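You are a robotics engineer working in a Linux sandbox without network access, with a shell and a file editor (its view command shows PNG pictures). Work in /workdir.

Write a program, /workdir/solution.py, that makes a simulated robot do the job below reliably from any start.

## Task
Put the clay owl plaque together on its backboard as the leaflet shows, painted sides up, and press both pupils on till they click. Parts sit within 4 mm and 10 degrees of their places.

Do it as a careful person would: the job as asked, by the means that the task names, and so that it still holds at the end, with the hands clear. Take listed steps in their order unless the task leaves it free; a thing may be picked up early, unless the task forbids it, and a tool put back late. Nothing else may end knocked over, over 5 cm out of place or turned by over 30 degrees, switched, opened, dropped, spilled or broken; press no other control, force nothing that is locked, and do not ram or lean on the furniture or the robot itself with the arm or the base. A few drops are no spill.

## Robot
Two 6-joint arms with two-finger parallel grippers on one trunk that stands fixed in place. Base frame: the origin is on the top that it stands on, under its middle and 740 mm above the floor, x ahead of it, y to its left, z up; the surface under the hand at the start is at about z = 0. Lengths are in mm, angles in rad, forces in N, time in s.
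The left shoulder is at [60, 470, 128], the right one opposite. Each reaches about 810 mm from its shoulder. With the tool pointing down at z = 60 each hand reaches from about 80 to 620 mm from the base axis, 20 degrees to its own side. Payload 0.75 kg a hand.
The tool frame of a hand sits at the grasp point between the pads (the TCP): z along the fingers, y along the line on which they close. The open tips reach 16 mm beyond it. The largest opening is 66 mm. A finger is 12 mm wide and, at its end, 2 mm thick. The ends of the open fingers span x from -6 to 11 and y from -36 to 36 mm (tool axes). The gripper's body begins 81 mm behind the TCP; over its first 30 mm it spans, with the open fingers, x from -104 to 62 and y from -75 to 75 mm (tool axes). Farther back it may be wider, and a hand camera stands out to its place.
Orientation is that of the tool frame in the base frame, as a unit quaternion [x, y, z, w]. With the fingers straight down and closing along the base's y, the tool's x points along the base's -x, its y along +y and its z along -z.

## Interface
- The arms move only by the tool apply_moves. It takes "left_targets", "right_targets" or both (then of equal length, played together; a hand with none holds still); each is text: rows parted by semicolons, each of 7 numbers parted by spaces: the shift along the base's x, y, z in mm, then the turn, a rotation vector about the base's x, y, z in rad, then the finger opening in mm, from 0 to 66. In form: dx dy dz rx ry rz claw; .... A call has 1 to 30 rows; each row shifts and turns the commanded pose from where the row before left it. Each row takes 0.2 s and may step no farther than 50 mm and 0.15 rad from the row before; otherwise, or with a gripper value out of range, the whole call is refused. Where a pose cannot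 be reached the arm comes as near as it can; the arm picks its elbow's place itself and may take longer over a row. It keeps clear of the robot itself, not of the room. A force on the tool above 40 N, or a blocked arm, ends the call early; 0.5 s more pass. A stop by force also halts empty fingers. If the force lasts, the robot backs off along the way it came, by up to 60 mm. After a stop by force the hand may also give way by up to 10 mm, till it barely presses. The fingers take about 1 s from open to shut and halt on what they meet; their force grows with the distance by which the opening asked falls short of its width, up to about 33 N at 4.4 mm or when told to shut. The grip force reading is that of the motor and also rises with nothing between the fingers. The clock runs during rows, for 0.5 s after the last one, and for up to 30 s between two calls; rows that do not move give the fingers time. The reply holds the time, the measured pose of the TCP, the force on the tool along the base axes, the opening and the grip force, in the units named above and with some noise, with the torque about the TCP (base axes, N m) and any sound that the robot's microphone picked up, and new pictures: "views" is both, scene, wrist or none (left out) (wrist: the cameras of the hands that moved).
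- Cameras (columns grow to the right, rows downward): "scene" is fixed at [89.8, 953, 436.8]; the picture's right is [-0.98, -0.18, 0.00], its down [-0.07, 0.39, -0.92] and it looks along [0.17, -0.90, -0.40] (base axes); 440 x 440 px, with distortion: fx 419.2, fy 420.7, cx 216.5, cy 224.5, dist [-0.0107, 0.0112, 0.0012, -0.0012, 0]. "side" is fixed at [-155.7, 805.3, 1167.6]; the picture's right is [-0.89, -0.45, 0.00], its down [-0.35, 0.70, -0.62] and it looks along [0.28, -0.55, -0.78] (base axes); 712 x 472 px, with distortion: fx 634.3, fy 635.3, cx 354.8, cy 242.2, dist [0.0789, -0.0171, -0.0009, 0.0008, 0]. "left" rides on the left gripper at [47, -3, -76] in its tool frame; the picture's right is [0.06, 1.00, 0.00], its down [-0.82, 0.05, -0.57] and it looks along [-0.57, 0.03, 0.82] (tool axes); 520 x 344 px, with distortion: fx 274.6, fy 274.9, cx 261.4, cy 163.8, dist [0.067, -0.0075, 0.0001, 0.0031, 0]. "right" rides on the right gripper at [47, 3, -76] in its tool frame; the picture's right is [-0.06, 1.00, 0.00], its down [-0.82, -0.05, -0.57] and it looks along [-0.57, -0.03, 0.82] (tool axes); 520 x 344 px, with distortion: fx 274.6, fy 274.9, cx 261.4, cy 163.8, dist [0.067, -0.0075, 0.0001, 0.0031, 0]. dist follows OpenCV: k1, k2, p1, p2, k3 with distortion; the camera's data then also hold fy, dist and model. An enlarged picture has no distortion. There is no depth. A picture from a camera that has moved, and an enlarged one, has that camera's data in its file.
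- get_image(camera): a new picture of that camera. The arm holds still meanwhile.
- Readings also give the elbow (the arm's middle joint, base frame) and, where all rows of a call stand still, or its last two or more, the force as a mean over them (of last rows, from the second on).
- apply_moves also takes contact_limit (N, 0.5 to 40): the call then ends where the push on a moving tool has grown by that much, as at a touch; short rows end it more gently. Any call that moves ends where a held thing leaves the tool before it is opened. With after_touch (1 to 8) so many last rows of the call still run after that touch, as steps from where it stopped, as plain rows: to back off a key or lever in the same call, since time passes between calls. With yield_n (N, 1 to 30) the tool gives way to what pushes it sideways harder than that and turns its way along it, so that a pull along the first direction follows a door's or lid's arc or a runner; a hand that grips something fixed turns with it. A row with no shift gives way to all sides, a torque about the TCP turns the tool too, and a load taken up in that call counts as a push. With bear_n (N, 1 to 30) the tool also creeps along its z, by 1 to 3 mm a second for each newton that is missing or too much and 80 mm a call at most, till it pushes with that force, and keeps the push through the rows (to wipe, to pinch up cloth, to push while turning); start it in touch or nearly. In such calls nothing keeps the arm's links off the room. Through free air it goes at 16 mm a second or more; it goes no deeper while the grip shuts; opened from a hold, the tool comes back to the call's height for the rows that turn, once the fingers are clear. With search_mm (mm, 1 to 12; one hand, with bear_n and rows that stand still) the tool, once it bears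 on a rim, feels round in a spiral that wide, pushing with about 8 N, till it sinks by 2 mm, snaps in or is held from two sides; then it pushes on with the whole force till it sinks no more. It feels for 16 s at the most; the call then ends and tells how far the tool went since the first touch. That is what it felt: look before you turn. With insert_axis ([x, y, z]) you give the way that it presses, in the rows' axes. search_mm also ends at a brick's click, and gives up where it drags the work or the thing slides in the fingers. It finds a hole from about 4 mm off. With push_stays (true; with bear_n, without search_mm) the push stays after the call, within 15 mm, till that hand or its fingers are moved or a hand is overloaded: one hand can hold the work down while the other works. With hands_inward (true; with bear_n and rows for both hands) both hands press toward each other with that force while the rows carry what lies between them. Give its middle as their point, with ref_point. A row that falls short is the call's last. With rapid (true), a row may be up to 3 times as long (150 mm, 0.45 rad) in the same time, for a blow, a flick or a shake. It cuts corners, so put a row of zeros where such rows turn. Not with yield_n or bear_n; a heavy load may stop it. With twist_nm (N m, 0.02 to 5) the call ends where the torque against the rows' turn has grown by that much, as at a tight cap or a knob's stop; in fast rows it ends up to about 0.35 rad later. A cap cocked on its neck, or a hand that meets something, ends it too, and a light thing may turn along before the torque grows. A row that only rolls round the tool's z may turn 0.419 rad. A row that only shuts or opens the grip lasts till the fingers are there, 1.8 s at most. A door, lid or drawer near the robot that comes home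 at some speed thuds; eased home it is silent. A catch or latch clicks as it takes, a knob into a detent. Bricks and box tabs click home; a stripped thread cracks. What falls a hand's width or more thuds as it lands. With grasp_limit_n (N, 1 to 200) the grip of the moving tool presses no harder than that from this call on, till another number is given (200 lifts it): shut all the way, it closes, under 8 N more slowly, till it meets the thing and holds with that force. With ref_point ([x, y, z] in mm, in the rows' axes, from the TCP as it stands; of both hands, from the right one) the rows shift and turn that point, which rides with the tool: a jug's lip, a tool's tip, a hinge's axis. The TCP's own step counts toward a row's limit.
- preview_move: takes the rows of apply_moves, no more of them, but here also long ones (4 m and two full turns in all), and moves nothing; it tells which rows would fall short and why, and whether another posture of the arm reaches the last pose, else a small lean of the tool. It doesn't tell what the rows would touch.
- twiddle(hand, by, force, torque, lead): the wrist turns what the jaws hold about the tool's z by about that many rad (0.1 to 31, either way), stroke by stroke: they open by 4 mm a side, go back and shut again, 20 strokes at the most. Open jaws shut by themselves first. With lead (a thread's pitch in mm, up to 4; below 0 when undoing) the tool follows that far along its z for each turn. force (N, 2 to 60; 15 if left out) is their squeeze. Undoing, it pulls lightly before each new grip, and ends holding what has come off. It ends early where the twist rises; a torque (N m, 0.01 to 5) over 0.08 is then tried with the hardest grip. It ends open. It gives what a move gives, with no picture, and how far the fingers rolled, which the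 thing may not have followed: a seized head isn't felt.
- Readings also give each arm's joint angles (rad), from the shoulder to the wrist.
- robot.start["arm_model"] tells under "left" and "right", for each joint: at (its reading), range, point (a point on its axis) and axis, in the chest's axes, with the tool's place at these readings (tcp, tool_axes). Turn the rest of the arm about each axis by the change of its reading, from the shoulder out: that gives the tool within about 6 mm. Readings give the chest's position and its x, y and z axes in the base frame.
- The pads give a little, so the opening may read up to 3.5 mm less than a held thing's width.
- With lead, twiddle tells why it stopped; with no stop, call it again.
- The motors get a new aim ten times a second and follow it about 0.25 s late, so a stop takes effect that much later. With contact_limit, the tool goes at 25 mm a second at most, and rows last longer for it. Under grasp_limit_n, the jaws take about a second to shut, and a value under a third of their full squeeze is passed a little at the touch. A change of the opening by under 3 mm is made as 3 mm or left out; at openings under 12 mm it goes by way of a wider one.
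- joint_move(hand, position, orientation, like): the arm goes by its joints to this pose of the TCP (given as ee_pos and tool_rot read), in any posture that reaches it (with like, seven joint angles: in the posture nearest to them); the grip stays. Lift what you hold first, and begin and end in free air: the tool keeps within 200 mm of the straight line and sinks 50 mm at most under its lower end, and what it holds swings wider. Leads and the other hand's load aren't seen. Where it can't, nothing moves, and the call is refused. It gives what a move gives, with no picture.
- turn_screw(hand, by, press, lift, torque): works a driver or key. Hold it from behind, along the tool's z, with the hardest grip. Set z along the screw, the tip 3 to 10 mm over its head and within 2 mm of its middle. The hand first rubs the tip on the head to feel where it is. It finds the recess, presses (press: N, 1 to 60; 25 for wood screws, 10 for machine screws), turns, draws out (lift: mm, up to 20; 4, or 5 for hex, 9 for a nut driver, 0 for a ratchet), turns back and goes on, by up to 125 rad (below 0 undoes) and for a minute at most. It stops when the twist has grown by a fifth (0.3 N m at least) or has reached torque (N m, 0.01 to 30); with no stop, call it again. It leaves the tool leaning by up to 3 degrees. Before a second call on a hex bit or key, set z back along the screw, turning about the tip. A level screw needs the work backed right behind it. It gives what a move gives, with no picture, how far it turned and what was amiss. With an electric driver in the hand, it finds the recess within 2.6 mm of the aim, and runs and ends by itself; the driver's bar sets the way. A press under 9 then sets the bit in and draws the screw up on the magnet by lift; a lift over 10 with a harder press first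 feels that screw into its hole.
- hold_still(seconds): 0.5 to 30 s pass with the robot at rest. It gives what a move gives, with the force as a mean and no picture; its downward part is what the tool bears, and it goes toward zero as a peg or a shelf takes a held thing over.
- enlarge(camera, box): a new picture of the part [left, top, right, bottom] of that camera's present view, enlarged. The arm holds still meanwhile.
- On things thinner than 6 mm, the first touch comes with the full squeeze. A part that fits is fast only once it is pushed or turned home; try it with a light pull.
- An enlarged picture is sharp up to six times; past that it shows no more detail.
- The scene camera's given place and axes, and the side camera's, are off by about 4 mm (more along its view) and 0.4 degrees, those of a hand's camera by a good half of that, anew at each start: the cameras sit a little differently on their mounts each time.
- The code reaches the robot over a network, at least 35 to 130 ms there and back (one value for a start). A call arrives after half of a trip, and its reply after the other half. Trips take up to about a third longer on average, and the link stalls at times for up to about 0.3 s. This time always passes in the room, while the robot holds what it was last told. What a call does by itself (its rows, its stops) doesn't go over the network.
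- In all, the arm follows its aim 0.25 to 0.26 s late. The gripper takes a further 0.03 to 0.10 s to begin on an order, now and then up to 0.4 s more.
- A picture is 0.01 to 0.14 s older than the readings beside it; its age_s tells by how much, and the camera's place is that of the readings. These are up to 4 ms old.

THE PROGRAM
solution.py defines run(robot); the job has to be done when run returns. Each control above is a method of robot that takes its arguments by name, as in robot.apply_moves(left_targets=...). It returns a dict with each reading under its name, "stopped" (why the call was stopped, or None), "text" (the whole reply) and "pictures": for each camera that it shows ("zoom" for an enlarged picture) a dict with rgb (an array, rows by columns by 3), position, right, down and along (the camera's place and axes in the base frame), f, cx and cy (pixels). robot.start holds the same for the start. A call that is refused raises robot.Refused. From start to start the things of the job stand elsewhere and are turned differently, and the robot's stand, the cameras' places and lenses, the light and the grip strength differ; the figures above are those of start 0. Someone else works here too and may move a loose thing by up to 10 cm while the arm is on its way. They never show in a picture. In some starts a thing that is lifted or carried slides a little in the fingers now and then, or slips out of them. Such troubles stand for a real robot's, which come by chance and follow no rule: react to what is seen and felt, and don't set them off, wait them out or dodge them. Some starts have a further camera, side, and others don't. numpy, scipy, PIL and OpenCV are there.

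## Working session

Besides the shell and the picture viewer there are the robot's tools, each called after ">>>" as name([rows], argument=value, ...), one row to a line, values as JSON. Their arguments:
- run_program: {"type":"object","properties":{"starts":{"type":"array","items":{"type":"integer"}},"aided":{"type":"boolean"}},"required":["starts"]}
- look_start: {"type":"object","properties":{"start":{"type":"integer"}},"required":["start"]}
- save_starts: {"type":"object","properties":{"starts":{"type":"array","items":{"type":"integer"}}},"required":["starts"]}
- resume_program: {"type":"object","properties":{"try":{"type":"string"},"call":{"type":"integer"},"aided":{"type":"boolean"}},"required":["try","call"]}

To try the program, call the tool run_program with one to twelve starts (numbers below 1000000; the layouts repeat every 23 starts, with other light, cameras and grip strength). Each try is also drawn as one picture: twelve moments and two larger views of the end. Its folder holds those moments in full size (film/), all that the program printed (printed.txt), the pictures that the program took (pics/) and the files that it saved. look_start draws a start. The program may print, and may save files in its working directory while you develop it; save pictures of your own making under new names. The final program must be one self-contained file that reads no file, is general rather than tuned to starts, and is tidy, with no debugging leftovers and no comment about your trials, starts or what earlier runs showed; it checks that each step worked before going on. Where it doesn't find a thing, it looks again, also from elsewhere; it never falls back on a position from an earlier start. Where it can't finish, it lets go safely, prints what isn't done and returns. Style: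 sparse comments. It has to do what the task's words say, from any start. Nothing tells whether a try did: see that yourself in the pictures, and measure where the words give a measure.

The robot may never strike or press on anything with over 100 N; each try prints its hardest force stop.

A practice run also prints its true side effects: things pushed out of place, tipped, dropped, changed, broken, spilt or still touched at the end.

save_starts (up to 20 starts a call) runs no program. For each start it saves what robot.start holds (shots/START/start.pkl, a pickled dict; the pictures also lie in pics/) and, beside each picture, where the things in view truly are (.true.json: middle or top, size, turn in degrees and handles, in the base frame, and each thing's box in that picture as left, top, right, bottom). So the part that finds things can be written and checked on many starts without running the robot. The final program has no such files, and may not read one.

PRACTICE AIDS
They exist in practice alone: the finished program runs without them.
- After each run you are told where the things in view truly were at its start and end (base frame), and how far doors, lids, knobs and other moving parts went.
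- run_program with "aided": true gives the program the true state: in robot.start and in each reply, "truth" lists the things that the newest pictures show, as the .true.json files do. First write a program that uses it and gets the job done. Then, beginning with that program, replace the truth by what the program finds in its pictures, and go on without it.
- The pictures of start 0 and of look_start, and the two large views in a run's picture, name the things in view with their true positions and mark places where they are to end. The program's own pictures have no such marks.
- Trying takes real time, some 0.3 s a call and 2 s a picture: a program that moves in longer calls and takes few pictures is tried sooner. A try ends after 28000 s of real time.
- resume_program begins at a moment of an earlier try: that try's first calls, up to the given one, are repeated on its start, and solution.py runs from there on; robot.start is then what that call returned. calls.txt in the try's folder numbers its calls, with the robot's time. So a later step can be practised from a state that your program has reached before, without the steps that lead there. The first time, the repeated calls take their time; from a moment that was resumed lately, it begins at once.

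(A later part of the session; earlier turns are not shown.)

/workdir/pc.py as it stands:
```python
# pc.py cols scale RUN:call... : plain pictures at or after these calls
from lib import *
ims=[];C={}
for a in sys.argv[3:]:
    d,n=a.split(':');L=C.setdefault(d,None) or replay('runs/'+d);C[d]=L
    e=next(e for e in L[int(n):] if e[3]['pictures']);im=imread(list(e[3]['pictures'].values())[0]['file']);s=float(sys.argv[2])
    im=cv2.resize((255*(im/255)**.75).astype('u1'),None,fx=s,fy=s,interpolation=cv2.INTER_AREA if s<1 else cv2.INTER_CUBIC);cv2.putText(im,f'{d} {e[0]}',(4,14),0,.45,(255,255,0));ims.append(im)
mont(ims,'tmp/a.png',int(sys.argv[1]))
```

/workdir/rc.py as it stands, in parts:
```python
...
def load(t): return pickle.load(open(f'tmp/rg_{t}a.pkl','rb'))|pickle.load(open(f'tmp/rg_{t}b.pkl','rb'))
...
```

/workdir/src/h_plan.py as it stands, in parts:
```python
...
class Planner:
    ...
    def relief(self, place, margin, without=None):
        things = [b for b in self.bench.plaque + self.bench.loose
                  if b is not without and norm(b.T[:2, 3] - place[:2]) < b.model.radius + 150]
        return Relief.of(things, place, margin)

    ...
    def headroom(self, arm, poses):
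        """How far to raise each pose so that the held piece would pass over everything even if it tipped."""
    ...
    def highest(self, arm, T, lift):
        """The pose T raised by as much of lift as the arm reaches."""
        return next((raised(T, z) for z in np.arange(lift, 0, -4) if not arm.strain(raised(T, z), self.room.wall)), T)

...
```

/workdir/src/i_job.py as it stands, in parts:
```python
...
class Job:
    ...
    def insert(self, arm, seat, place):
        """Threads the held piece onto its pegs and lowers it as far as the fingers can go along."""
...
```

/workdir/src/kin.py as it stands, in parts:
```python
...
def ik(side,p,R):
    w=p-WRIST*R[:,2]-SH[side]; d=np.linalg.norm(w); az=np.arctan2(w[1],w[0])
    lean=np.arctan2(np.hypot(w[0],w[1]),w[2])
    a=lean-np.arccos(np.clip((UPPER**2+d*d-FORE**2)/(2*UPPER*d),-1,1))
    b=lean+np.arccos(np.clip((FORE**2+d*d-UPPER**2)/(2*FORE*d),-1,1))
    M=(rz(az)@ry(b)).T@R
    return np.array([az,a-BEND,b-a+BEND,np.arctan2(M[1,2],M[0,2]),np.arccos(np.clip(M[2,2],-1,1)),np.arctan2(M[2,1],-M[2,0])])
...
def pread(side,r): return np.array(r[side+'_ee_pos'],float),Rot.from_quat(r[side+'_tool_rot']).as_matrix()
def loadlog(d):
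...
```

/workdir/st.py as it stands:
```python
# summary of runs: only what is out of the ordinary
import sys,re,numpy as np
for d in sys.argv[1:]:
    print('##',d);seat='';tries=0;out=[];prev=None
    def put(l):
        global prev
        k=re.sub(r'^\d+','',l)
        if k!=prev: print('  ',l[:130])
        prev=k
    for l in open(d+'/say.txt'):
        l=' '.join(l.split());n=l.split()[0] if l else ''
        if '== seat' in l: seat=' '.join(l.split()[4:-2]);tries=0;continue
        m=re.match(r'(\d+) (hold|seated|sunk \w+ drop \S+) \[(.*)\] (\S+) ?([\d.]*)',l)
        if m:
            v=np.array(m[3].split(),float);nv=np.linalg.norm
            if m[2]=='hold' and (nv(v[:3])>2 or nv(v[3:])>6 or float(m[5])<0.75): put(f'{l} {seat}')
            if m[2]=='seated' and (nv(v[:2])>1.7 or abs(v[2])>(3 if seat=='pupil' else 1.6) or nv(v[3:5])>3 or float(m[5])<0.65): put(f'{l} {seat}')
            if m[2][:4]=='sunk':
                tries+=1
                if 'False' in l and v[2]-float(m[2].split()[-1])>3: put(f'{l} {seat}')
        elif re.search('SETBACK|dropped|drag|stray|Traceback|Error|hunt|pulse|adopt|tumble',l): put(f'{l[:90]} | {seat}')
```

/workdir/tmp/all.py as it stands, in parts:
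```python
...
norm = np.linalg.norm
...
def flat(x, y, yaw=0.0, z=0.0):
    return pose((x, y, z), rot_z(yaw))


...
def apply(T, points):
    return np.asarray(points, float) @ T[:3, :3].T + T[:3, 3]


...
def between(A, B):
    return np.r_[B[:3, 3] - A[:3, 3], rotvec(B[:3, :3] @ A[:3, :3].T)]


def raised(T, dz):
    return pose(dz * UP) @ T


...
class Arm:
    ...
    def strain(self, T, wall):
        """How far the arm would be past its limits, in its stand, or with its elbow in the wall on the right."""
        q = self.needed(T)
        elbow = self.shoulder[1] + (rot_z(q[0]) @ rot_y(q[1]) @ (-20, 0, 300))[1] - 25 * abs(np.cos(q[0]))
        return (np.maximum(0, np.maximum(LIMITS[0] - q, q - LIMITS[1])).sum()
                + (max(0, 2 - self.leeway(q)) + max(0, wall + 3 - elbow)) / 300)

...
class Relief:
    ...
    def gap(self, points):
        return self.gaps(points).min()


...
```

View /workdir/runs/040_start58/film.png

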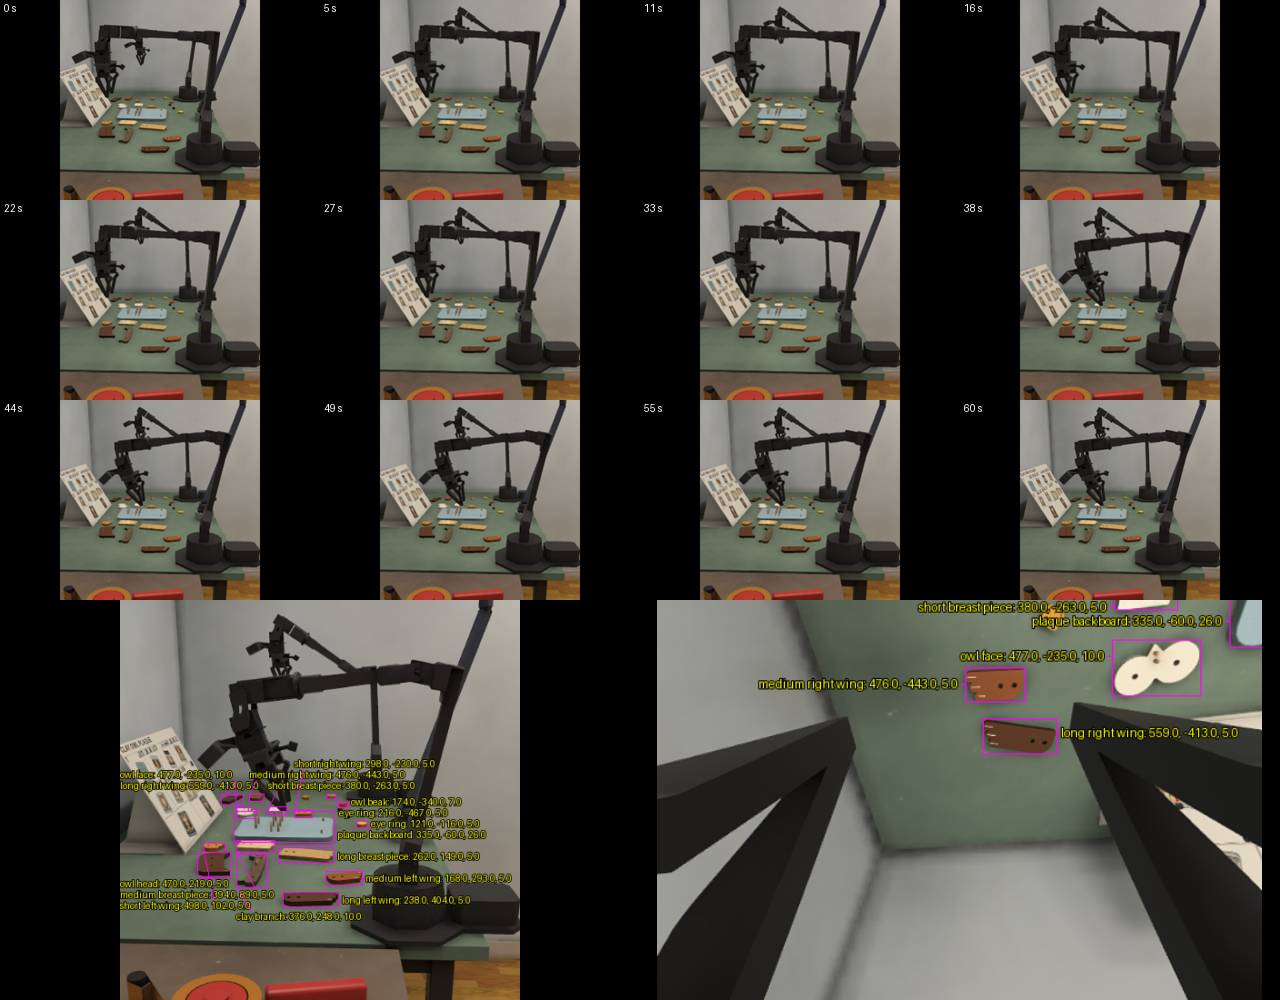

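```bash
cd /workdir && python3 - <<'E'
import sys;sys.path.insert(0,'src')
from kin import *
np.set_printoptions(suppress=True,precision=3,linewidth=200)
for d in ('runs/040_start58','runs/040_start60','runs/040_start59'):
    L=loadlog(d);print('##',d)
    for n,name,kw,r,t in L[:(8 if d[-2:]!='59' else 3)]:
        print(n,name,{k:(str(v)[:90]) for k,v in (kw or {}).items()})
        for s in ('left','right'):
            print('   ',s,r[s+'_ee_pos'],r[s+'_tool_rot'],r[s+'_joint angles'],'ik',ik(s,*pread(s,r)))
        if 'out of reach' in r['text']: print('   TEXT',[l for l in r['text'].split('\n') if 'reach' in l])
    print([ (s,[ (j['at'],j['range']) for j in L[0][3]['arm_model'][s]['joints']] ) if isinstance(L[0][3]['arm_model'][s],dict) and 'joints' in L[0][3]['arm_model'][s] else L[0][3]['arm_model'][s] for s in ('right',)])
E
```

```text
## runs/040_start58
0 start {}
    left [396.4, 469.9, 249.0] [0.0, 1.0, 0.001, -0.004] [0.002, -0.07, 0.0, 1.583, -0.002, 1.637, 0.0] ik [-0.001 -0.071  1.585  0.002  1.636 -0.001]
    right [382.9, -463.8, 253.0] [-0.001, 1.0, 0.001, -0.004] [0.019, -0.112, 0.0, 1.616, 0.002, 1.648, 0.017] ik [ 0.018 -0.115  1.62   0.002  1.645  0.016]
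1 joint_move {'hand': 'right', 'position': '[381.31256357080963, -463.82838424902343, 257.027119825937]', 'orientation': '[-0.0010066673088942807, 0.999996352993796, 0.0011054564585706796, 0.0022491300662026373]'}
    left [396.3, 470.0, 249.0] [0.0, 1.0, 0.001, -0.004] [0.002, -0.07, 0.0, 1.583, -0.002, 1.637, 0.0] ik [-0.001 -0.072  1.585  0.002  1.636 -0.001]
    right [383.2, -463.7, 252.7] [-0.001, 1.0, 0.001, -0.004] [0.019, -0.112, 0.0, 1.616, 0.002, 1.646, 0.017] ik [ 0.018 -0.114  1.62   0.002  1.644  0.016]
2 apply_moves {'right_targets': '0.113123 0.096142 5.271272 0.000021 -0.000930 0.000000 66.000000;1.774313 0.032243 6.20796'}
    left [396.3, 470.0, 248.9] [0.0, 1.0, 0.001, -0.004] [0.002, -0.07, 0.0, 1.583, -0.002, 1.637, 0.0] ik [-0.001 -0.072  1.585  0.002  1.636 -0.001]
    right [382.8, -464.1, 394.6] [0.0, 1.0, 0.001, -0.009] [0.017, 0.068, 0.0, 0.897, 0.002, 2.194, 0.017] ik [0.017 0.067 0.897 0.003 2.195 0.018]
   TEXT ['right hand out of reach, approached as far as the arm can: row 11 (row 11: joint 5 at its end (1 is at the shoulder); short by 13.0 mm and 0.0 rad)']
3 apply_moves {'right_targets': '0.000000 0.000000 0.000000 0.000000 0.000000 0.000000 66.000000'}
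    left [396.3, 470.0, 248.9] [0.0, 1.0, 0.001, -0.004] [0.002, -0.07, 0.0, 1.583, -0.002, 1.637, 0.0] ik [-0.001 -0.072  1.585  0.002  1.636 -0.001]
    right [382.9, -464.1, 394.7] [0.0, 1.0, 0.001, -0.009] [0.017, 0.068, 0.0, 0.895, 0.002, 2.194, 0.017] ik [0.017 0.068 0.896 0.003 2.196 0.018]
4 apply_moves {'right_targets': '0.000000 0.000000 0.000000 0.000000 0.000000 0.000000 66.000000;0.000000 0.000000 0.000000'}
    left [396.3, 470.0, 248.9] [0.001, 1.0, 0.001, -0.004] [0.002, -0.07, 0.0, 1.583, -0.002, 1.637, 0.0] ik [-0.001 -0.072  1.585  0.002  1.636  0.001]
    right [382.9, -464.1, 394.8] [0.0, 1.0, 0.001, -0.008] [0.017, 0.068, 0.0, 0.895, 0.002, 2.196, 0.017] ik [0.017 0.066 0.897 0.003 2.194 0.018]
5 apply_moves {'right_targets': '0.100000 0.000000 0.200000 -0.000000 -0.002000 -0.000002 66.000000;0.000000 0.000000 0.000'}
    left [396.3, 469.9, 248.8] [0.001, 1.0, 0.001, -0.003] [0.002, -0.07, 0.0, 1.583, -0.002, 1.637, 0.0] ik [-0.001 -0.073  1.587  0.002  1.633  0.001]
    right [383.0, -464.1, 394.9] [0.0, 1.0, 0.001, -0.009] [0.017, 0.07, 0.0, 0.894, 0.002, 2.196, 0.017] ik [0.017 0.069 0.894 0.003 2.197 0.018]
6 joint_move {'hand': 'right', 'position': '[379.773873202896, -464.15393111937533, 398.70374690609606]', 'orientation': '[-6.824869737533366e-06, 0.9999954886578759, 0.0011002741661662709, -0.002794998045883894]'}
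    left [396.3, 469.9, 248.8] [0.001, 1.0, 0.001, -0.003] [0.002, -0.07, 0.0, 1.583, -0.002, 1.637, 0.0] ik [-0.001 -0.073  1.587  0.002  1.633  0.001]
    right [382.9, -464.1, 394.9] [0.0, 1.0, 0.001, -0.009] [0.017, 0.07, 0.0, 0.894, 0.002, 2.197, 0.017] ik [0.017 0.068 0.894 0.003 2.197 0.018]
7 apply_moves {'right_targets': '3.263800 0.056727 1.085501 -0.000210 0.012498 -0.000000 66.000000;0.011754 0.000317 10.209'}
    left [396.4, 469.9, 248.8] [0.001, 1.0, 0.001, -0.003] [0.002, -0.07, 0.0, 1.583, -0.002, 1.637, 0.0] ik [-0.001 -0.073  1.587  0.002  1.633  0.001]
    right [382.8, -464.1, 394.9] [-0.001, 1.0, 0.001, -0.009] [0.017, 0.07, 0.0, 0.894, 0.002, 2.197, 0.017] ik [0.017 0.068 0.895 0.003 2.197 0.016]
   TEXT ['right hand out of reach, approached as far as the arm can: row 2 (row 2: joint 5 at its end (1 is at the shoulder); short by 9.0 mm and 0.0 rad)']
[{'at': [0.0192, -0.11222, 0.0, 1.616, 0.00122, 1.64811, 0.01693], 'range': [[-3.05433, 3.05433], [-1.81514, 1.22173], [0.0, 0.0], [0.03491, 3.10669], [-3.05433, 3.05433], [-1.8326, 2.19911], [-3.05433, 3.05433]], 'point': [[60.0, -470.0, -48.0], [60.0, -470.0, 0.0], [60.0, -470.0, 0.0], [85.6, -469.5, 304.8], [285.1, -465.7, 318.2], [384.9, -463.8, 324.9], [383.8, -463.7, 220.2]], 'axis': [[0.0, 0.0, 1.0], [-0.0192, 0.9998, 0.0], [0.0, 0.0, 0.0], [-0.0192, 0.9998, 0.0], [0.9976, 0.0192, 0.0669], [-0.0193, 0.9998, 0.0011], [-0.0104, 0.0009, -0.9999]], 'slides': [False, False, False, False, False, False, False], 'tcp': [382.9, -463.6, 125.2], 'tool_axes': [[-1.0, -0.0016, 0.0096], [-0.0016, 1.0, 0.001], [-0.0096, 0.001, -1.0]]}]
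## runs/040_start60
0 start {}
    left [290.1, -4.6, 211.2] [0.001, 1.0, 0.007, -0.003] [1.119, 0.764, 0.0, 0.44, 0.0, 1.953, 1.117] ik [-1.12   0.76   0.447  0.001  1.95  -1.117]
    right [369.1, -456.6, 301.9] [0.0, 1.0, -0.002, -0.004] [0.045, -0.133, 0.0, 1.473, -0.002, 1.81, 0.044] ik [ 0.046 -0.136  1.477 -0.004  1.809  0.045]
1 joint_move {'hand': 'right', 'position': '[366.90442735931487, -456.7003369995156, 305.7536819065207]', 'orientation': '[1.1345478994016128e-05, 0.9999960133227863, -0.0017146203469460641, 0.0022434988031151022'}
    left [290.1, -4.4, 211.0] [0.0, 1.0, 0.008, -0.003] [1.119, 0.763, 0.0, 0.443, 0.0, 1.953, 1.117] ik [-1.12   0.761  0.445  0.002  1.952 -1.119]
    right [368.9, -457.1, 301.3] [0.0, 1.0, -0.003, -0.005] [0.045, -0.133, 0.0, 1.477, -0.005, 1.81, 0.044] ik [ 0.045 -0.135  1.479 -0.006  1.809  0.044]
2 apply_moves {'right_targets': '1.995573 -0.399663 0.763231 -0.002571 0.014487 -0.000008 66.000000;-0.000000 0.000000 10.4'}
    left [290.1, -4.4, 210.8] [0.001, 1.0, 0.008, -0.003] [1.119, 0.763, 0.0, 0.443, 0.0, 1.953, 1.117] ik [-1.12   0.76   0.448  0.002  1.95  -1.117]
    right [367.9, -457.8, 397.7] [0.0, 1.0, -0.002, -0.009] [0.042, 0.017, 0.0, 0.948, -0.005, 2.196, 0.04] ik [ 0.042  0.016  0.95  -0.004  2.193  0.039]
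   TEXT ['right hand out of reach, approached as far as the arm can: row 8 (row 8: joint 5 at its end (1 is at the shoulder); short by 10.0 mm and 0.0 rad)']
3 apply_moves {'right_targets': '0.000000 0.000000 0.000000 0.000000 0.000000 0.000000 66.000000'}
    left [290.0, -4.3, 210.7] [0.001, 1.0, 0.008, -0.003] [1.119, 0.763, 0.0, 0.443, 0.0, 1.953, 1.117] ik [-1.12   0.758  0.452  0.002  1.948 -1.117]
    right [368.0, -457.9, 397.9] [0.0, 1.0, -0.002, -0.009] [0.042, 0.019, 0.0, 0.948, -0.005, 2.196, 0.04] ik [ 0.041  0.017  0.948 -0.004  2.194  0.039]
4 apply_moves {'right_targets': '0.000000 0.000000 0.000000 0.000000 0.000000 0.000000 66.000000;0.000000 0.000000 0.000000'}
    left [290.1, -4.2, 210.6] [0.001, 1.0, 0.009, -0.003] [1.119, 0.763, 0.0, 0.443, 0.0, 1.953, 1.117] ik [-1.12   0.761  0.446  0.003  1.953 -1.117]
    right [368.2, -457.9, 398.0] [0.001, 1.0, -0.002, -0.009] [0.042, 0.019, 0.0, 0.946, -0.005, 2.196, 0.04] ik [ 0.041  0.018  0.947 -0.004  2.195  0.041]
5 apply_moves {'right_targets': '-0.235988 -0.122167 0.911589 0.000066 -0.001987 -0.002000 66.000000;0.000000 0.000000 0.00'}
    left [290.1, -4.2, 210.5] [0.001, 1.0, 0.009, -0.003] [1.119, 0.763, 0.0, 0.445, 0.0, 1.953, 1.117] ik [-1.12   0.761  0.448  0.003  1.952 -1.117]
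    right [368.7, -458.1, 397.8] [0.001, 1.0, -0.003, -0.008] [0.044, 0.019, 0.0, 0.946, -0.009, 2.194, 0.04] ik [ 0.042  0.018  0.948 -0.007  2.192  0.04 ]
6 joint_move {'hand': 'right', 'position': '[365.17387129112996, -458.19216965516057, 401.696518374253]', 'orientation': '[0.0010153350563999136, 0.9999944197506107, -0.0024816028373232032, -0.0019927894320499197'}
    left [290.0, -4.2, 210.5] [0.001, 1.0, 0.009, -0.003] [1.119, 0.763, 0.0, 0.445, 0.0, 1.953, 1.117] ik [-1.12   0.76   0.449  0.003  1.951 -1.117]
    right [368.7, -458.1, 397.7] [0.001, 1.0, -0.003, -0.008] [0.044, 0.019, 0.0, 0.946, -0.009, 2.192, 0.04] ik [ 0.042  0.018  0.948 -0.007  2.192  0.04 ]
7 apply_moves {'right_targets': '3.393081 0.140225 0.882392 -0.000531 0.012489 0.000012 66.000000;-0.002551 -0.003991 9.642'}
    left [290.0, -4.2, 210.4] [0.001, 1.0, 0.009, -0.003] [1.119, 0.763, 0.0, 0.445, 0.0, 1.953, 1.117] ik [-1.12   0.76   0.45   0.003  1.951 -1.117]
    right [368.9, -458.1, 397.4] [0.001, 1.0, -0.003, -0.008] [0.044, 0.019, 0.0, 0.948, -0.009, 2.192, 0.04] ik [ 0.042  0.018  0.95  -0.007  2.19   0.04 ]
   TEXT ['right hand out of reach, approached as far as the arm can: row 1 (row 1: joint 5 at its end (1 is at the shoulder); short by 4.0 mm and 0.017 rad)']
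[{'at': [0.0452, -0.13317, 0.0, 1.47376, -0.00244, 1.81008, 0.04381], 'range': [[-3.05433, 3.05433], [-1.81514, 1.22173], [0.0, 0.0], [0.03491, 3.10669], [-3.05433, 3.05433], [-1.8326, 2.19911], [-3.05433, 3.05433]], 'point': [[60.0, -470.0, -48.0], [60.0, -470.0, 0.0], [60.0, -470.0, 0.0], [79.2, -469.1, 305.3], [273.7, -460.3, 350.9], [370.9, -455.9, 373.7], [370.0, -456.2, 269.0]], 'axis': [[0.0, 0.0, 1.0], [-0.0451, 0.999, 0.0], [0.0, 0.0, 0.0], [-0.0451, 0.999, 0.0], [0.9726, 0.044, 0.2282], [-0.0446, 0.999, -0.0025], [-0.009, -0.0029, -1.0]], 'slides': [False, False, False, False, False, False, False], 'tcp': [369.2, -456.5, 174.0], 'tool_axes': [[-1.0, 0.0, 0.0082], [0.0, 1.0, -0.0029], [-0.0082, -0.0029, -1.0]]}]
## runs/040_start59
0 start {}
    left [351.2, 47.0, 211.7] [0.001, 1.0, 0.006, -0.004] [0.967, 0.639, 0.0, 0.668, 0.0, 1.848, 0.965] ik [-0.968  0.638  0.67   0.     1.848 -0.966]
    right [319.7, -270.7, 276.8] [0.0, 1.0, -0.004, -0.003] [0.656, -0.089, 0.0, 1.511, -0.002, 1.73, 0.654] ik [ 0.656 -0.091  1.513 -0.003  1.729  0.656]
1 joint_move {'hand': 'right', 'position': '[318.2060587758425, -271.8503689226917, 280.8802633284387]', 'orientation': '[8.368387225986707e-06, 0.9999980773552313, -0.00018678824064154813, 0.0019520056260134053'}
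    left [350.9, 47.0, 211.5] [0.001, 1.0, 0.005, -0.005] [0.967, 0.639, 0.0, 0.67, 0.002, 1.848, 0.965] ik [-0.967  0.635  0.675 -0.003  1.845 -0.966]
    right [319.9, -270.8, 276.7] [0.0, 1.0, -0.004, -0.003] [0.656, -0.089, 0.0, 1.511, -0.003, 1.73, 0.654] ik [ 0.656 -0.09   1.513 -0.003  1.728  0.655]
2 apply_moves {'right_targets': '-2.977272 -9.987910 0.088307 0.007537 0.008811 0.000138 66.000000;-3.275923 -17.422503 -7.'}
    left [350.9, 47.1, 211.4] [0.001, 1.0, 0.006, -0.005] [0.967, 0.639, 0.0, 0.67, 0.003, 1.848, 0.965] ik [-0.968  0.637  0.672 -0.001  1.848 -0.966]
    right [290.4, -428.3, 209.9] [0.001, 0.985, 0.0, -0.17] [0.14, -0.188, 0.0, 1.878, 0.049, 1.791, 0.143] ik [ 0.139 -0.19   1.88   0.048  1.789  0.144]
[{'at': [0.65589, -0.08831, 0.0, 1.51076, -0.00227, 1.72997, 0.6545], 'range': [[-3.05433, 3.05433], [-1.81514, 1.22173], [0.0, 0.0], [0.03491, 3.10669], [-3.05433, 3.05433], [-1.8326, 2.19911], [-3.05433, 3.05433]], 'point': [[60.0, -470.0, -48.0], [60.0, -470.0, 0.0], [60.0, -470.0, 0.0], [86.0, -450.0, 304.1], [242.8, -329.3, 333.7], [321.2, -269.0, 348.4], [320.4, -269.9, 243.7]], 'axis': [[0.0, 0.0, 1.0], [-0.6099, 0.7925, 0.0], [0.0, 0.0, 0.0], [-0.6099, 0.7925, 0.0], [0.7838, 0.6032, 0.1477], [-0.6096, 0.7927, -0.0022], [-0.0073, -0.0084, -0.9999]], 'slides': [False, False, False, False, False, False, False], 'tcp': [319.8, -270.7, 148.7], 'tool_axes': [[-1.0, -0.0002, 0.0065], [-0.0003, 1.0, -0.0084], [-0.0065, -0.0084, -0.9999]]}]
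```

>>> save_starts(starts=[1000,1001,1002,1003,1004,1005,1006,1007,1008,1009,1010,1011,1012,1013,1014,1015,1016,1017,1018,1019])

```text
shots/1000: start.pkl, pics/000_scene.true.json, pics/000_right.true.json, pics/000_left.true.json, pics/000_side.true.json
shots/1001: start.pkl, pics/000_scene.true.json, pics/000_right.true.json, pics/000_left.true.json, pics/000_side.true.json
shots/1002: start.pkl, pics/000_scene.true.json, pics/000_right.true.json, pics/000_left.true.json, pics/000_side.true.json
shots/1003: start.pkl, pics/000_scene.true.json, pics/000_right.true.json, pics/000_left.true.json, pics/000_side.true.json
shots/1004: start.pkl, pics/000_scene.true.json, pics/000_right.true.json, pics/000_left.true.json, pics/000_side.true.json
shots/1005: start.pkl, pics/000_scene.true.json, pics/000_right.true.json, pics/000_left.true.json, pics/000_side.true.json
shots/1006: start.pkl, pics/000_scene.true.json, pics/000_right.true.json, pics/000_left.true.json, pics/000_side.true.json
shots/1007: start.pkl, pics/000_scene.true.json, pics/000_right.true.json, pics/000_left.true.json, pics/000_side.true.json
shots/1008: start.pkl, pics/000_scene.true.json, pics/000_right.true.json, pics/000_left.true.json, pics/000_side.true.json
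shots/1009: start.pkl, pics/000_scene.true.json, pics/000_right.true.json, pics/000_left.true.json, pics/000_side.true.json
shots/1010: start.pkl, pics/000_scene.true.json, pics/000_right.true.json, pics/000_left.true.json, pics/000_side.true.json
shots/1011: start.pkl, pics/000_scene.true.json, pics/000_right.true.json, pics/000_left.true.json, pics/000_side.true.json
shots/1012: start.pkl, pics/000_scene.true.json, pics/000_right.true.json, pics/000_left.true.json, pics/000_side.true.json
shots/1013: start.pkl, pics/000_scene.true.json, pics/000_right.true.json, pics/000_left.true.json, pics/000_side.true.json
shots/1014: start.pkl, pics/000_scene.true.json, pics/000_right.true.json, pics/000_left.true.json, pics/000_side.true.json
shots/1015: start.pkl, pics/000_scene.true.json, pics/000_right.true.json, pics/000_left.true.json, pics/000_side.true.json
shots/1016: start.pkl, pics/000_scene.true.json, pics/000_right.true.json, pics/000_left.true.json, pics/000_side.true.json
shots/1017: start.pkl, pics/000_scene.true.json, pics/000_right.true.json, pics/000_left.true.json, pics/000_side.true.json
shots/1018: start.pkl, pics/000_scene.true.json, pics/000_right.true.json, pics/000_left.true.json, pics/000_side.true.json
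shots/1019: start.pkl, pics/000_scene.true.json, pics/000_right.true.json, pics/000_left.true.json, pics/000_side.true.json
```

```bash
cd /workdir && python3 - <<'E'
import sys,glob,pickle;sys.path.insert(0,'src')
import numpy as np
seen={}
for d in sorted(glob.glob('runs/*/log.pkl')):
    n=int(d.split('/')[1].split('start')[1].split('_')[0]) if 'start' in d else None
    try: r=pickle.load(open(d,'rb'))[3]
    except Exception: continue
    if r['time']==0: seen[n]=r
for d in glob.glob('shots/*/start.pkl'): seen[int(d.split('/')[1])]=pickle.load(open(d,'rb'))
print(len(seen))
for n in sorted(seen):
    r=seen[n];print(n,n%23,np.round(r['left_ee_pos']).astype(int),np.round(r['right_ee_pos']).astype(int),end=' | ' if n%2==0 else '\n')
E
grep -n "def route" -A36 src/h_plan.py; python3 st.py runs/040_start59 runs/040_start6[1-8] runs/040_start7*
```

```text
72
0 0 [341  97 212] [ 382 -172  213] | 1 1 [342  94 212] [ 307 -178  292]
2 2 [350  54 212] [ 310 -171  250] | 3 3 [332 125 245] [ 305 -181  246]
4 4 [335 114 214] [273 -99 264] | 5 5 [290  11 211] [ 365 -299  241]
6 6 [351  45 212] [ 294 -199  270] | 7 7 [290  11 211] [ 295 -365  305]
8 8 [290  12 212] [ 305 -287  316] | 9 9 [331 126 213] [ 317 -160  214]
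10 10 [345  79 212] [ 290 -204  296] | 11 11 [290 -11 211] [ 307 -284  266]
18 18 [340 102 257] [ 309 -172  251] | 23 0 [334 117 212] [ 304 -183  291]
24 1 [348  70 212] [ 426 -287  214] | 25 2 [341  97 249] [ 300 -189  258]
26 3 [333 122 214] [ 302 -185  266] | 27 4 [381 172 214] [ 330 -128  214]
28 5 [348  66 212] [ 302 -290  343] | 29 6 [346  76 212] [ 301 -186  276]
30 7 [290  18 212] [ 320 -329  291] | 31 8 [352  39 211] [ 373 -334  286]
32 9 [327 137 263] [ 315 -163  238] | 33 10 [352  42 211] [ 363 -280  249]
34 11 [396 470 244] [ 380 -352  249] | 35 12 [290   9 212] [ 287 -305  325]
36 13 [288  32 259] [ 317 -274  324] | 37 14 [397 470 286] [ 326 -329  290]
38 15 [350  54 212] [ 349 -230  214] | 41 18 [346  80 242] [ 427 -328  236]
46 0 [342  91 212] [ 310 -172  240] | 47 1 [349  61 212] [ 416 -346  214]
48 2 [351  49 212] [ 370 -195  213] | 49 3 [337 109 250] [ 345 -237  238]
50 4 [331 125 214] [ 372 -193  214] | 51 5 [290  20 238] [ 321 -269  293]
52 6 [350  54 212] [ 289 -205  285] | 53 7 [354  24 210] [ 313 -279  318]
54 8 [351  46 211] [ 402 -313  214] | 58 12 [396 470 249] [ 383 -464  253] | 59 13 [351  47 212] [ 320 -271  277]
60 14 [290  -5 211] [ 369 -457  302] | 61 15 [353  28 212] [ 281 -215  313]
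62 16 [347  72 214] [ 300 -292  294] | 63 17 [346  77 212] [ 383 -310  214]
65 19 [345  81 212] [ 289 -204  291]
66 20 [332 123 252] [ 379 -242  214] | 67 21 [325 142 213] [ 368 -200  214]
68 22 [341  99 212] [ 352 -225  251] | 69 0 [339 102 212] [ 310 -172  274]
74 5 [354  26 208] [ 453 -363  213] | 75 6 [344  86 213] [ 295 -197  271]
1000 11 [290  13 211] [ 362 -452  291] | 1001 12 [290  -2 212] [ 364 -436  266]
1002 13 [350  54 211] [ 332 -255  214] | 1003 14 [290  11 232] [ 405 -434  239]
1004 15 [348  66 233] [ 349 -230  245] | 1005 16 [353  26 212] [ 381 -344  274]
1006 17 [290  10 212] [ 369 -331  282] | 1007 18 [345  82 212] [ 350 -229  251]
1008 19 [339 101 212] [ 351 -227  214] | 1009 20 [341  96 212] [ 325 -140  213]
1010 21 [316 163 260] [ 381 -173  213] | 1011 22 [347  73 212] [ 296 -195  280]
1012 0 [340 101 212] [ 331 -127  234] | 1013 1 [352  42 212] [ 325 -263  273]
1014 2 [349  61 212] [ 292 -201  292] | 1015 3 [347  74 213] [ 317 -160  214]
1016 4 [379 177 214] [ 325 -141  214] | 1017 5 [352  45 211] [ 399 -267  213]
1018 6 [341  96 259] [ 303 -183  243] | 1019 7 [396 470 205] [ 309 -283  344]
218:    def route(self, arm, goal):
219-        """Poses from the tool to the goal that hop over what is in the way."""
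220-        relief = Relief(self.room.relief.origin, self.room.relief.cell, np.zeros_like(self.room.relief.heights) + 22)
221-        if self.bench.board:
222-            relief.fill(apply(self.bench.board.T, self.bench.board.model.corners), 56)
223-        for corners in (apply(p.T, p.model.corners) for p in self.bench.loose if p.own is FREE):
224-            relief.fill(corners, max(corners[:, 2].max(), 56))
225-        relief.heights = np.maximum(relief.widened(12).heights, self.room.near.heights)
226-        points = hand_points(WIDE)[::3]
227-        if arm.held:
228-            points = np.vstack([points, apply(arm.held.T, arm.held.model.points[::15])])
229-        start, routes = arm.tool, []
230-        for via in ((), (300, 220), (260, 120), (360, 320), (220, 260)):
231-            stops = [start, goal]
232-            if via:
233-                middle = arm.leg(start, goal)
234-                middle = middle[len(middle) // 2]
235-                stops.insert(1, pose((via[0], via[1] * arm.sign, middle[2, 3]), middle[:3, :3]))
236-            poses = [start] + [T for A, B in zip(stops, stops[1:]) for T in arm.leg(A, B)]
237-            way = np.r_[0, np.cumsum(norm(np.diff([T[:2, 3] for T in poses], axis=0), axis=1) + 4)]
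238-            ramps = 0.5 * np.maximum(abs(way[:, None] - way) - 25, 0)
239-            lifts = np.max(np.maximum(0, [9 - relief.gap(apply(T, points)) for T in poses]) - ramps, axis=1)
240-            extras = np.max(self.headroom(arm, poses) - ramps, axis=1) - lifts
241-            poses = [self.highest(arm, raised(T, lift), extra) for T, lift, extra in zip(poses, lifts, extras)]
242-            strain = sum(arm.strain(T, self.room.wall) for T in poses[2:-1])
243-            routes.append((100 * strain + max(0, lifts.max() - 70), len(routes), poses))
244-            if routes[-1][0] == 0:
245-                break
246-        poses = min(routes)[2]
247-        up = arm.leg(start, poses[0], 16) if poses[0][2, 3] > start[2, 3] + 1 else []
248-        down = arm.leg(poses[-1], goal, 16) if poses[-1][2, 3] > goal[2, 3] + 1 else []
249-        return up + poses[1:] + down
## runs/040_start59
   333 SETBACK it lies otherwise than planned for | foot
   510 hold [ 0.1 0.6 -0.1 -2.1 -1.2 -14.1] 59 1.0 beak
   638 sunk False drop 0.0 [ 0.7 -0.5 5.3 -0.2 0.2 0.2] 11.97 pupil
## runs/040_start61
   79 SETBACK it has moved | long right wing
   556 hold [ -6. -0.1 -1.1 0.6 -28.4 -0.2] 35 1.0 beak
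   560 seated [-0. -0.5 0.1 -0.4 -0.9 -0.6] 67 0.58 beak
   680 SETBACK stopped in row 3 (right hand): the force on the tool passed its limit at 40 N  | pupil
   699 SETBACK stopped in row 3 (right hand): the force on the tool passed its limit at 49 N  | pupil
## runs/040_start62
   38 drag long left wing 1.6742880847300543 [ 0.32969293 19.99728238 0. ] 0.0 0.0 | long left wing
   53 hunt long left wing [208. 285.] | long left wing
   56 drag long left wing 1.6742880847300543 [ 0.32908741 19.99729235 0. ] 0.0 0.0 | long left wing
   70 hunt long left wing [210. 300.] | long left wing
   87 SETBACK out of reach | long left wing
   494 drag short left wing 2.337092322559176 [ 16.98308701 -30.60350888 0. ] 0.2486672814585 | short left wing
## runs/040_start63
   111 SETBACK it has moved | long breast piece
   161 hold [ 0.6 -0. 3.6 0.2 0. -0.1] 249 0.93 branch
   189 SETBACK stopped in row 13 (left hand): the held thing left the tool; the commanded pos | head
   190 dropped head [399. 218. 76.] | head
   192 hunt head [380. 235.] | head
   278 hold [ 1.4 -0. 1.6 -0.1 2.3 0. ] 213 0.99 medium right wing
   327 SETBACK it lies otherwise than planned for | foot
   540 SETBACK it can't be reached | beak
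   545 drag beak 5.227670355417892 [27.6140666 47.56535846 0. ] 5.238005533126838 0.523598775 | beak
   558 drag beak 5.227670355417892 [27.61255668 47.56623502 0. ] 5.238005533126838 0.52359877 | beak
## runs/040_start65
   39 drag long left wing 4.007621418063388 [ -0.11533932 -54.99987906 0. ] 0.248667281458537 | long left wing
   54 hunt long left wing [160. 294.] | long left wing
   552 hold [-1.2 0.1 1.6 0.3 -1.9 -0.1] 111 0.88 eye ring
## runs/040_start66
   138 sunk False drop 8.4 [ 0.5 -0.7 28.2 -0.2 -0.1 0. ] 12.18 long breast piece
   227 SETBACK it has moved | medium left wing
   507 sunk False drop 0.0 [ 0.5 1. 8. -0.1 -0.3 0.1] 16.46 short breast piece
   565 SETBACK the fingers have landed on something | eye ring
   620 sunk False drop 0.0 [ 0.5 1.6 19. 0.3 0.3 0.1] 5.62 eye ring
   693 SETBACK stopped in row 3 (left hand): the force on the tool passed its limit at 40 N ( | pupil
## runs/040_start67
   135 sunk False drop 7.0 [ 0.5 -2. 30. -0.2 -0.7 -0.3] 11.2 long breast piece
   191 SETBACK the hand won't settle over it | head
   329 SETBACK it lies otherwise than planned for | foot
   623 hold [ -2.3 -0.1 1. 0.7 -15.6 -0.2] 40 0.98 pupil
   630 sunk False drop 0.0 [ 1. 0.5 4.7 0.5 -0.3 -0.1] 12.33 pupil
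   643 sunk False drop 0.0 [ 0.6 0.4 4.4 0.5 -0.1 -0.1] 12.06 pupil
   653 sunk False drop 0.0 [ 0.6 0.2 5.2 0.6 -0.1 -0.1] 11.65 pupil
   657 hold [-0.1 -0.4 5.7 2.4 29.8 0.6] 36 0.94 pupil
   657 SETBACK held like this, it can't be set on | pupil
   691 hold [ 1. -0.1 -1.1 2.2 43.5 -0.3] 29 0.9 pupil
   691 SETBACK held like this, it can't be set on | pupil
   695 hold [ -0.8 0.1 0.5 -1.2 -44. 0.4] 38 1.0 pupil
   697 hold [-0.1 0. 0.4 -0.1 0.1 0. ] 35 0.74 pupil
   699 hold [-0.1 -0. 0.1 -0.4 -0.5 0. ] 37 0.73 pupil
## runs/040_start68
   331 SETBACK it lies otherwise than planned for | foot
## runs/040_start74
   206 SETBACK stopped in row 9 (left hand): the held thing left the tool; the commanded pose | head
   207 dropped head [471. 256. 80.] | head
   209 hunt head [493. 245.] | head
   239 sunk False drop 7.9 [ 0.9 -0.2 35.5 -0.7 -0.6 0.1] 10.61 head
   581 seated [-0. 0.2 0.1 -0.5 -0.5 0.6] 63 0.63 beak
## runs/040_start75
   42 SETBACK the hand won't settle over it | long left wing
   276 SETBACK stopped in row 14 (right hand): the held thing left the tool; the commanded po | medium right wing
   277 dropped medium right wing [ 312. -163. 57.] | medium right wing
   279 hunt medium right wing [ 312. -161.] | medium right wing
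   484 hold [-2.6 0.1 0.8 -0.3 -0.8 0.6] 169 0.95 short left wing
```

```bash
cd /workdir && cat ed.py && PYTHONPATH=. python3 - <<'E'
s=open('src/h_plan.py').read()
old=s[s.index("            lifts = np.max(np.maximum(0, [9 - relief.gap"):s.index("            strain = sum(arm.strain(T, self.room.wall) for T in poses[2:-1])")]
new='''            swerves = np.max([max(0, self.room.wall + 7 - apply(T, points)[:, 1].min()) for T in poses] - ramps, axis=1)
            poses = [flat(0, swerve) @ T for T, swerve in zip(poses, swerves)]
            lifts = np.max([max(0, 9 - relief.gap(apply(T, points))) for T in poses] - ramps, axis=1)
            least, most = np.minimum(lifts, 90), np.maximum(lifts, np.max(self.headroom(arm, poses) - ramps, axis=1))
            poses = [self.highest(arm, raised(T, low), high - low) for T, low, high in zip(poses, least, most)]
'''
s=s.replace(old,new)
s=s.replace("routes.append((100 * strain + max(0, lifts.max() - 70), len(routes), poses))","routes.append((100 * strain + max(0, lifts.max() - 70) + max(0, swerves.max() - 25), len(routes), poses))")
s=s.replace("if poses[0][2, 3] > start[2, 3] + 1 else []","if norm(between(start, poses[0])) > 1 else []")
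s=s.replace("if poses[-1][2, 3] > goal[2, 3] + 1 else []","if norm(between(poses[-1], goal)) > 1 else []")
s=s.replace("that hop over what is in the way.","that swerve from the wall and hop over what else is in the way.")
open('src/h_plan.py','w').write(s)
E
sed -n 218,255p src/h_plan.py; sed -n '/^8[0-9] /p;/^7[0-9] /p' runs/040_start62/say.txt | cut -c1-200; python3 - <<'E'
import sys;sys.path.insert(0,'/workdir/src')
from kin import *
L=loadlog('/workdir/runs/040_start62');r=L[87][3];print([l for l in r['text'].split('\n') if 'reach' in l],r['left_ee_pos'],r['left_joint angles'])
E
awk '$1>=612 && $1<=715' runs/040_start67/say.txt | cut -c1-150; python3 pc.py 4 0.85 040_start67:620 040_start67:623 040_start67:630 040_start67:643 040_start67:657 040_start67:661 040_start67:688 040_start67:691 040_start67:695 040_start67:697 040_start67:699 040_start67:705
```

```text
def sub(f,*pairs):
    p=f'/workdir/src/{f}.py';s=open(p).read()
    for a,b in zip(pairs[::2],pairs[1::2]):
        assert s.count(a)==1,(f,s.count(a),a)
        s=s.replace(a,b)
    open(p,'w').write(s)
def cut(f,a,b,new):
    p=f'/workdir/src/{f}.py';s=open(p).read();assert s.count(a)==1,(f,s.count(a),a);i=s.index(a);j=s.index(b,i+1) if b else len(s)
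    open(p,'w').write(s[:i]+new+s[j:])
    def route(self, arm, goal):
        """Poses from the tool to the goal that swerve from the wall and hop over what else is in the way."""
        relief = Relief(self.room.relief.origin, self.room.relief.cell, np.zeros_like(self.room.relief.heights) + 22)
        if self.bench.board:
            relief.fill(apply(self.bench.board.T, self.bench.board.model.corners), 56)
        for corners in (apply(p.T, p.model.corners) for p in self.bench.loose if p.own is FREE):
            relief.fill(corners, max(corners[:, 2].max(), 56))
        relief.heights = np.maximum(relief.widened(12).heights, self.room.near.heights)
        points = hand_points(WIDE)[::3]
        if arm.held:
            points = np.vstack([points, apply(arm.held.T, arm.held.model.points[::15])])
        start, routes = arm.tool, []
        for via in ((), (300, 220), (260, 120), (360, 320), (220, 260)):
            stops = [start, goal]
            if via:
                middle = arm.leg(start, goal)
                middle = middle[len(middle) // 2]
                stops.insert(1, pose((via[0], via[1] * arm.sign, middle[2, 3]), middle[:3, :3]))
            poses = [start] + [T for A, B in zip(stops, stops[1:]) for T in arm.leg(A, B)]
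            way = np.r_[0, np.cumsum(norm(np.diff([T[:2, 3] for T in poses], axis=0), axis=1) + 4)]
            ramps = 0.5 * np.maximum(abs(way[:, None] - way) - 25, 0)
            swerves = np.max([max(0, self.room.wall + 7 - apply(T, points)[:, 1].min()) for T in poses] - ramps, axis=1)
            poses = [flat(0, swerve) @ T for T, swerve in zip(poses, swerves)]
            lifts = np.max([max(0, 9 - relief.gap(apply(T, points))) for T in poses] - ramps, axis=1)
            least, most = np.minimum(lifts, 90), np.maximum(lifts, np.max(self.headroom(arm, poses) - ramps, axis=1))
            poses = [self.highest(arm, raised(T, low), high - low) for T, low, high in zip(poses, least, most)]
            strain = sum(arm.strain(T, self.room.wall) for T in poses[2:-1])
            routes.append((100 * strain + max(0, lifts.max() - 70) + max(0, swerves.max() - 25), len(routes), poses))
            if routes[-1][0] == 0:
                break
        poses = min(routes)[2]
        up = arm.leg(start, poses[0], 16) if norm(between(start, poses[0])) > 1 else []
        down = arm.leg(poses[-1], goal, 16) if norm(between(poses[-1], goal)) > 1 else []
        return up + poses[1:] + down
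70   look l []
70   hunt long left wing [210. 300.]
73   look l []
73   found long left wing [211. 294.] 0.99 1.41
73 long left wing 21.8 left tilt -20 open 60.0 relay
75   look l []
77   look l []
80   approach 3 0.7 0.5
84   gripped 38.3 of 40 miss [-0.5  0.   0. ]
86   look l []
86   hold [-0.2  0.1  0.5  0.2  0.  -0.2] 172 1.0
87   SETBACK out of reach 
["left hand out of reach, approached as far as the arm can: row 29 (row 29: the arm would meet the robot's body; short by 13.0 mm and 0.105 rad)"] [129.3, -22.0, 60.9] [1.548, 0.606, 0.0, 1.267, -0.305, 1.346, -1.422]
613   approach 3 1.1 0.5
617   gripped 15.8 of 17 miss [-0.5  2.1  0.5]
619   look r []
619   hold [ 0.1 -0.   0.  -0.2 -0.5  0. ] 36 1.0
621   look r [('long left', 17, 0.53), ('head', 105, 0.76), ('medium le', 47, 0.66), ('medium br', 78, 0.65), ('beak', 69, 0.71)]
621   hold [-0.2 -0.   0.2  0.2 -0.6  0.1] 23 0.83
623   look r [('head', 101, 0.76), ('medium le', 39, 0.67), ('medium br', 67, 0.66), ('beak', 74, 0.73), ('pupil', 35, 0.77)]
623   hold [ -2.3  -0.1   1.    0.7 -15.6  -0.2] 40 0.98
628   approach 5 0.4 0.3
630   sunk False drop 0.0 [ 1.   0.5  4.7  0.5 -0.3 -0.1] 12.33
631   look r [('medium le', 49, 0.67)]
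631   hold [ 0.3  0.  -0.7 -0.4  0.2 -0.2] 40 0.88
634   look r [('medium le', 87, 0.59), ('medium br', 44, 0.75)]
634   hold [ 0.1 -0.  -0.1  0.2  0.4  0.2] 35 0.89
641   approach 7 0.6 0.2
643   sunk False drop 0.0 [ 0.6  0.4  4.4  0.5 -0.1 -0.1] 12.06
644   look r [('long brea', 16, 0.38), ('medium le', 48, 0.75), ('medium br', 46, 0.76)]
644   hold [ 0.3 -0.  -0.7 -0.   0.8  0. ] 37 1.0
647   look r [('long left', 32, 0.41), ('medium le', 72, 0.68), ('medium br', 45, 0.73)]
647   hold [ 0.2  0.1 -0.2 -0.3  1.  -0.2] 34 0.85
650   approach 3 0.3 1.2
653   sunk False drop 0.0 [ 0.6  0.2  5.2  0.6 -0.1 -0.1] 11.65
654   look r [('long left', 32, 0.32), ('medium le', 32, 0.69), ('medium br', 41, 0.76)]
654   hold [ 0.3  0.1 -0.6 -0.2  1.2 -0.4] 35 0.94
657   look r [('long left', 33, 0.52), ('long brea', 16, 0.06), ('medium br', 45, 0.73), ('pupil', 35, 0.71)]
657   hold [-0.1 -0.4  5.7  2.4 29.8  0.6] 36 0.94
657   SETBACK held like this, it can't be set on 
659   SETBACK held like this, it can't be set on 
664   look r [('branch', 48, 0.73)]
664   hold [-0.1  0.1  0.1 -0.8  0.1 -0.3] 42 1.0
667   approach 3 0.8 1.2
672 pupil 1.7 right tilt 20 open 37.0 
674   look r []
676   look r []
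683   approach 7 1.4 -0.7
687   gripped 15.7 of 17 miss [-0.6  0.7  0.6]
689   look r []
689   hold [-0.6 -0.2  0.6  0.7  1.2 -0.2] 29 1.0
691   look r [('head', 108, 0.65), ('pupil', 38, 0.66)]
691   hold [ 1.  -0.1 -1.1  2.2 43.5 -0.3] 29 0.9
691   SETBACK held like this, it can't be set on 
695   look r [('backboard', 69, 0.7), ('branch', 25, 0.68), ('foot', 17, 0.65), ('short lef', 28, 0.75), ('short rig', 93, 0.73), ('beak', 44, 0.8), (
695   hold [ -0.8   0.1   0.5  -1.2 -44.    0.4] 38 1.0
697   look r [('long righ', 17, 0.71), ('pupil', 35, 0.74)]
697   hold [-0.1  0.   0.4 -0.1  0.1  0. ] 35 0.74
699   look r [('long righ', 23, 0.74), ('medium ri', 31, 0.77), ('eye ring', 100, 0.76), ('pupil', 37, 0.73)]
699   hold [-0.1 -0.   0.1 -0.4 -0.5  0. ] 37 0.73
704   approach 5 0.9 -2.0
708   sunk True drop 0.0 [-0.1  1.1  0.9  0.3  0.2 -0.1] 13.98
709   look r [('eye ring', 87, 0.66)]
709   hold [ 0.3  0.1 -1.2 -0.  -1.6 -0.2] 38 1.0
713   look r [('medium le', 28, 0.75), ('medium ri', 27, 0.74), ('eye ring', 98, 0.77)]
713   seated [-0.1  0.8  1.5 -0.  -0.3  0. ] 55 0.95
```

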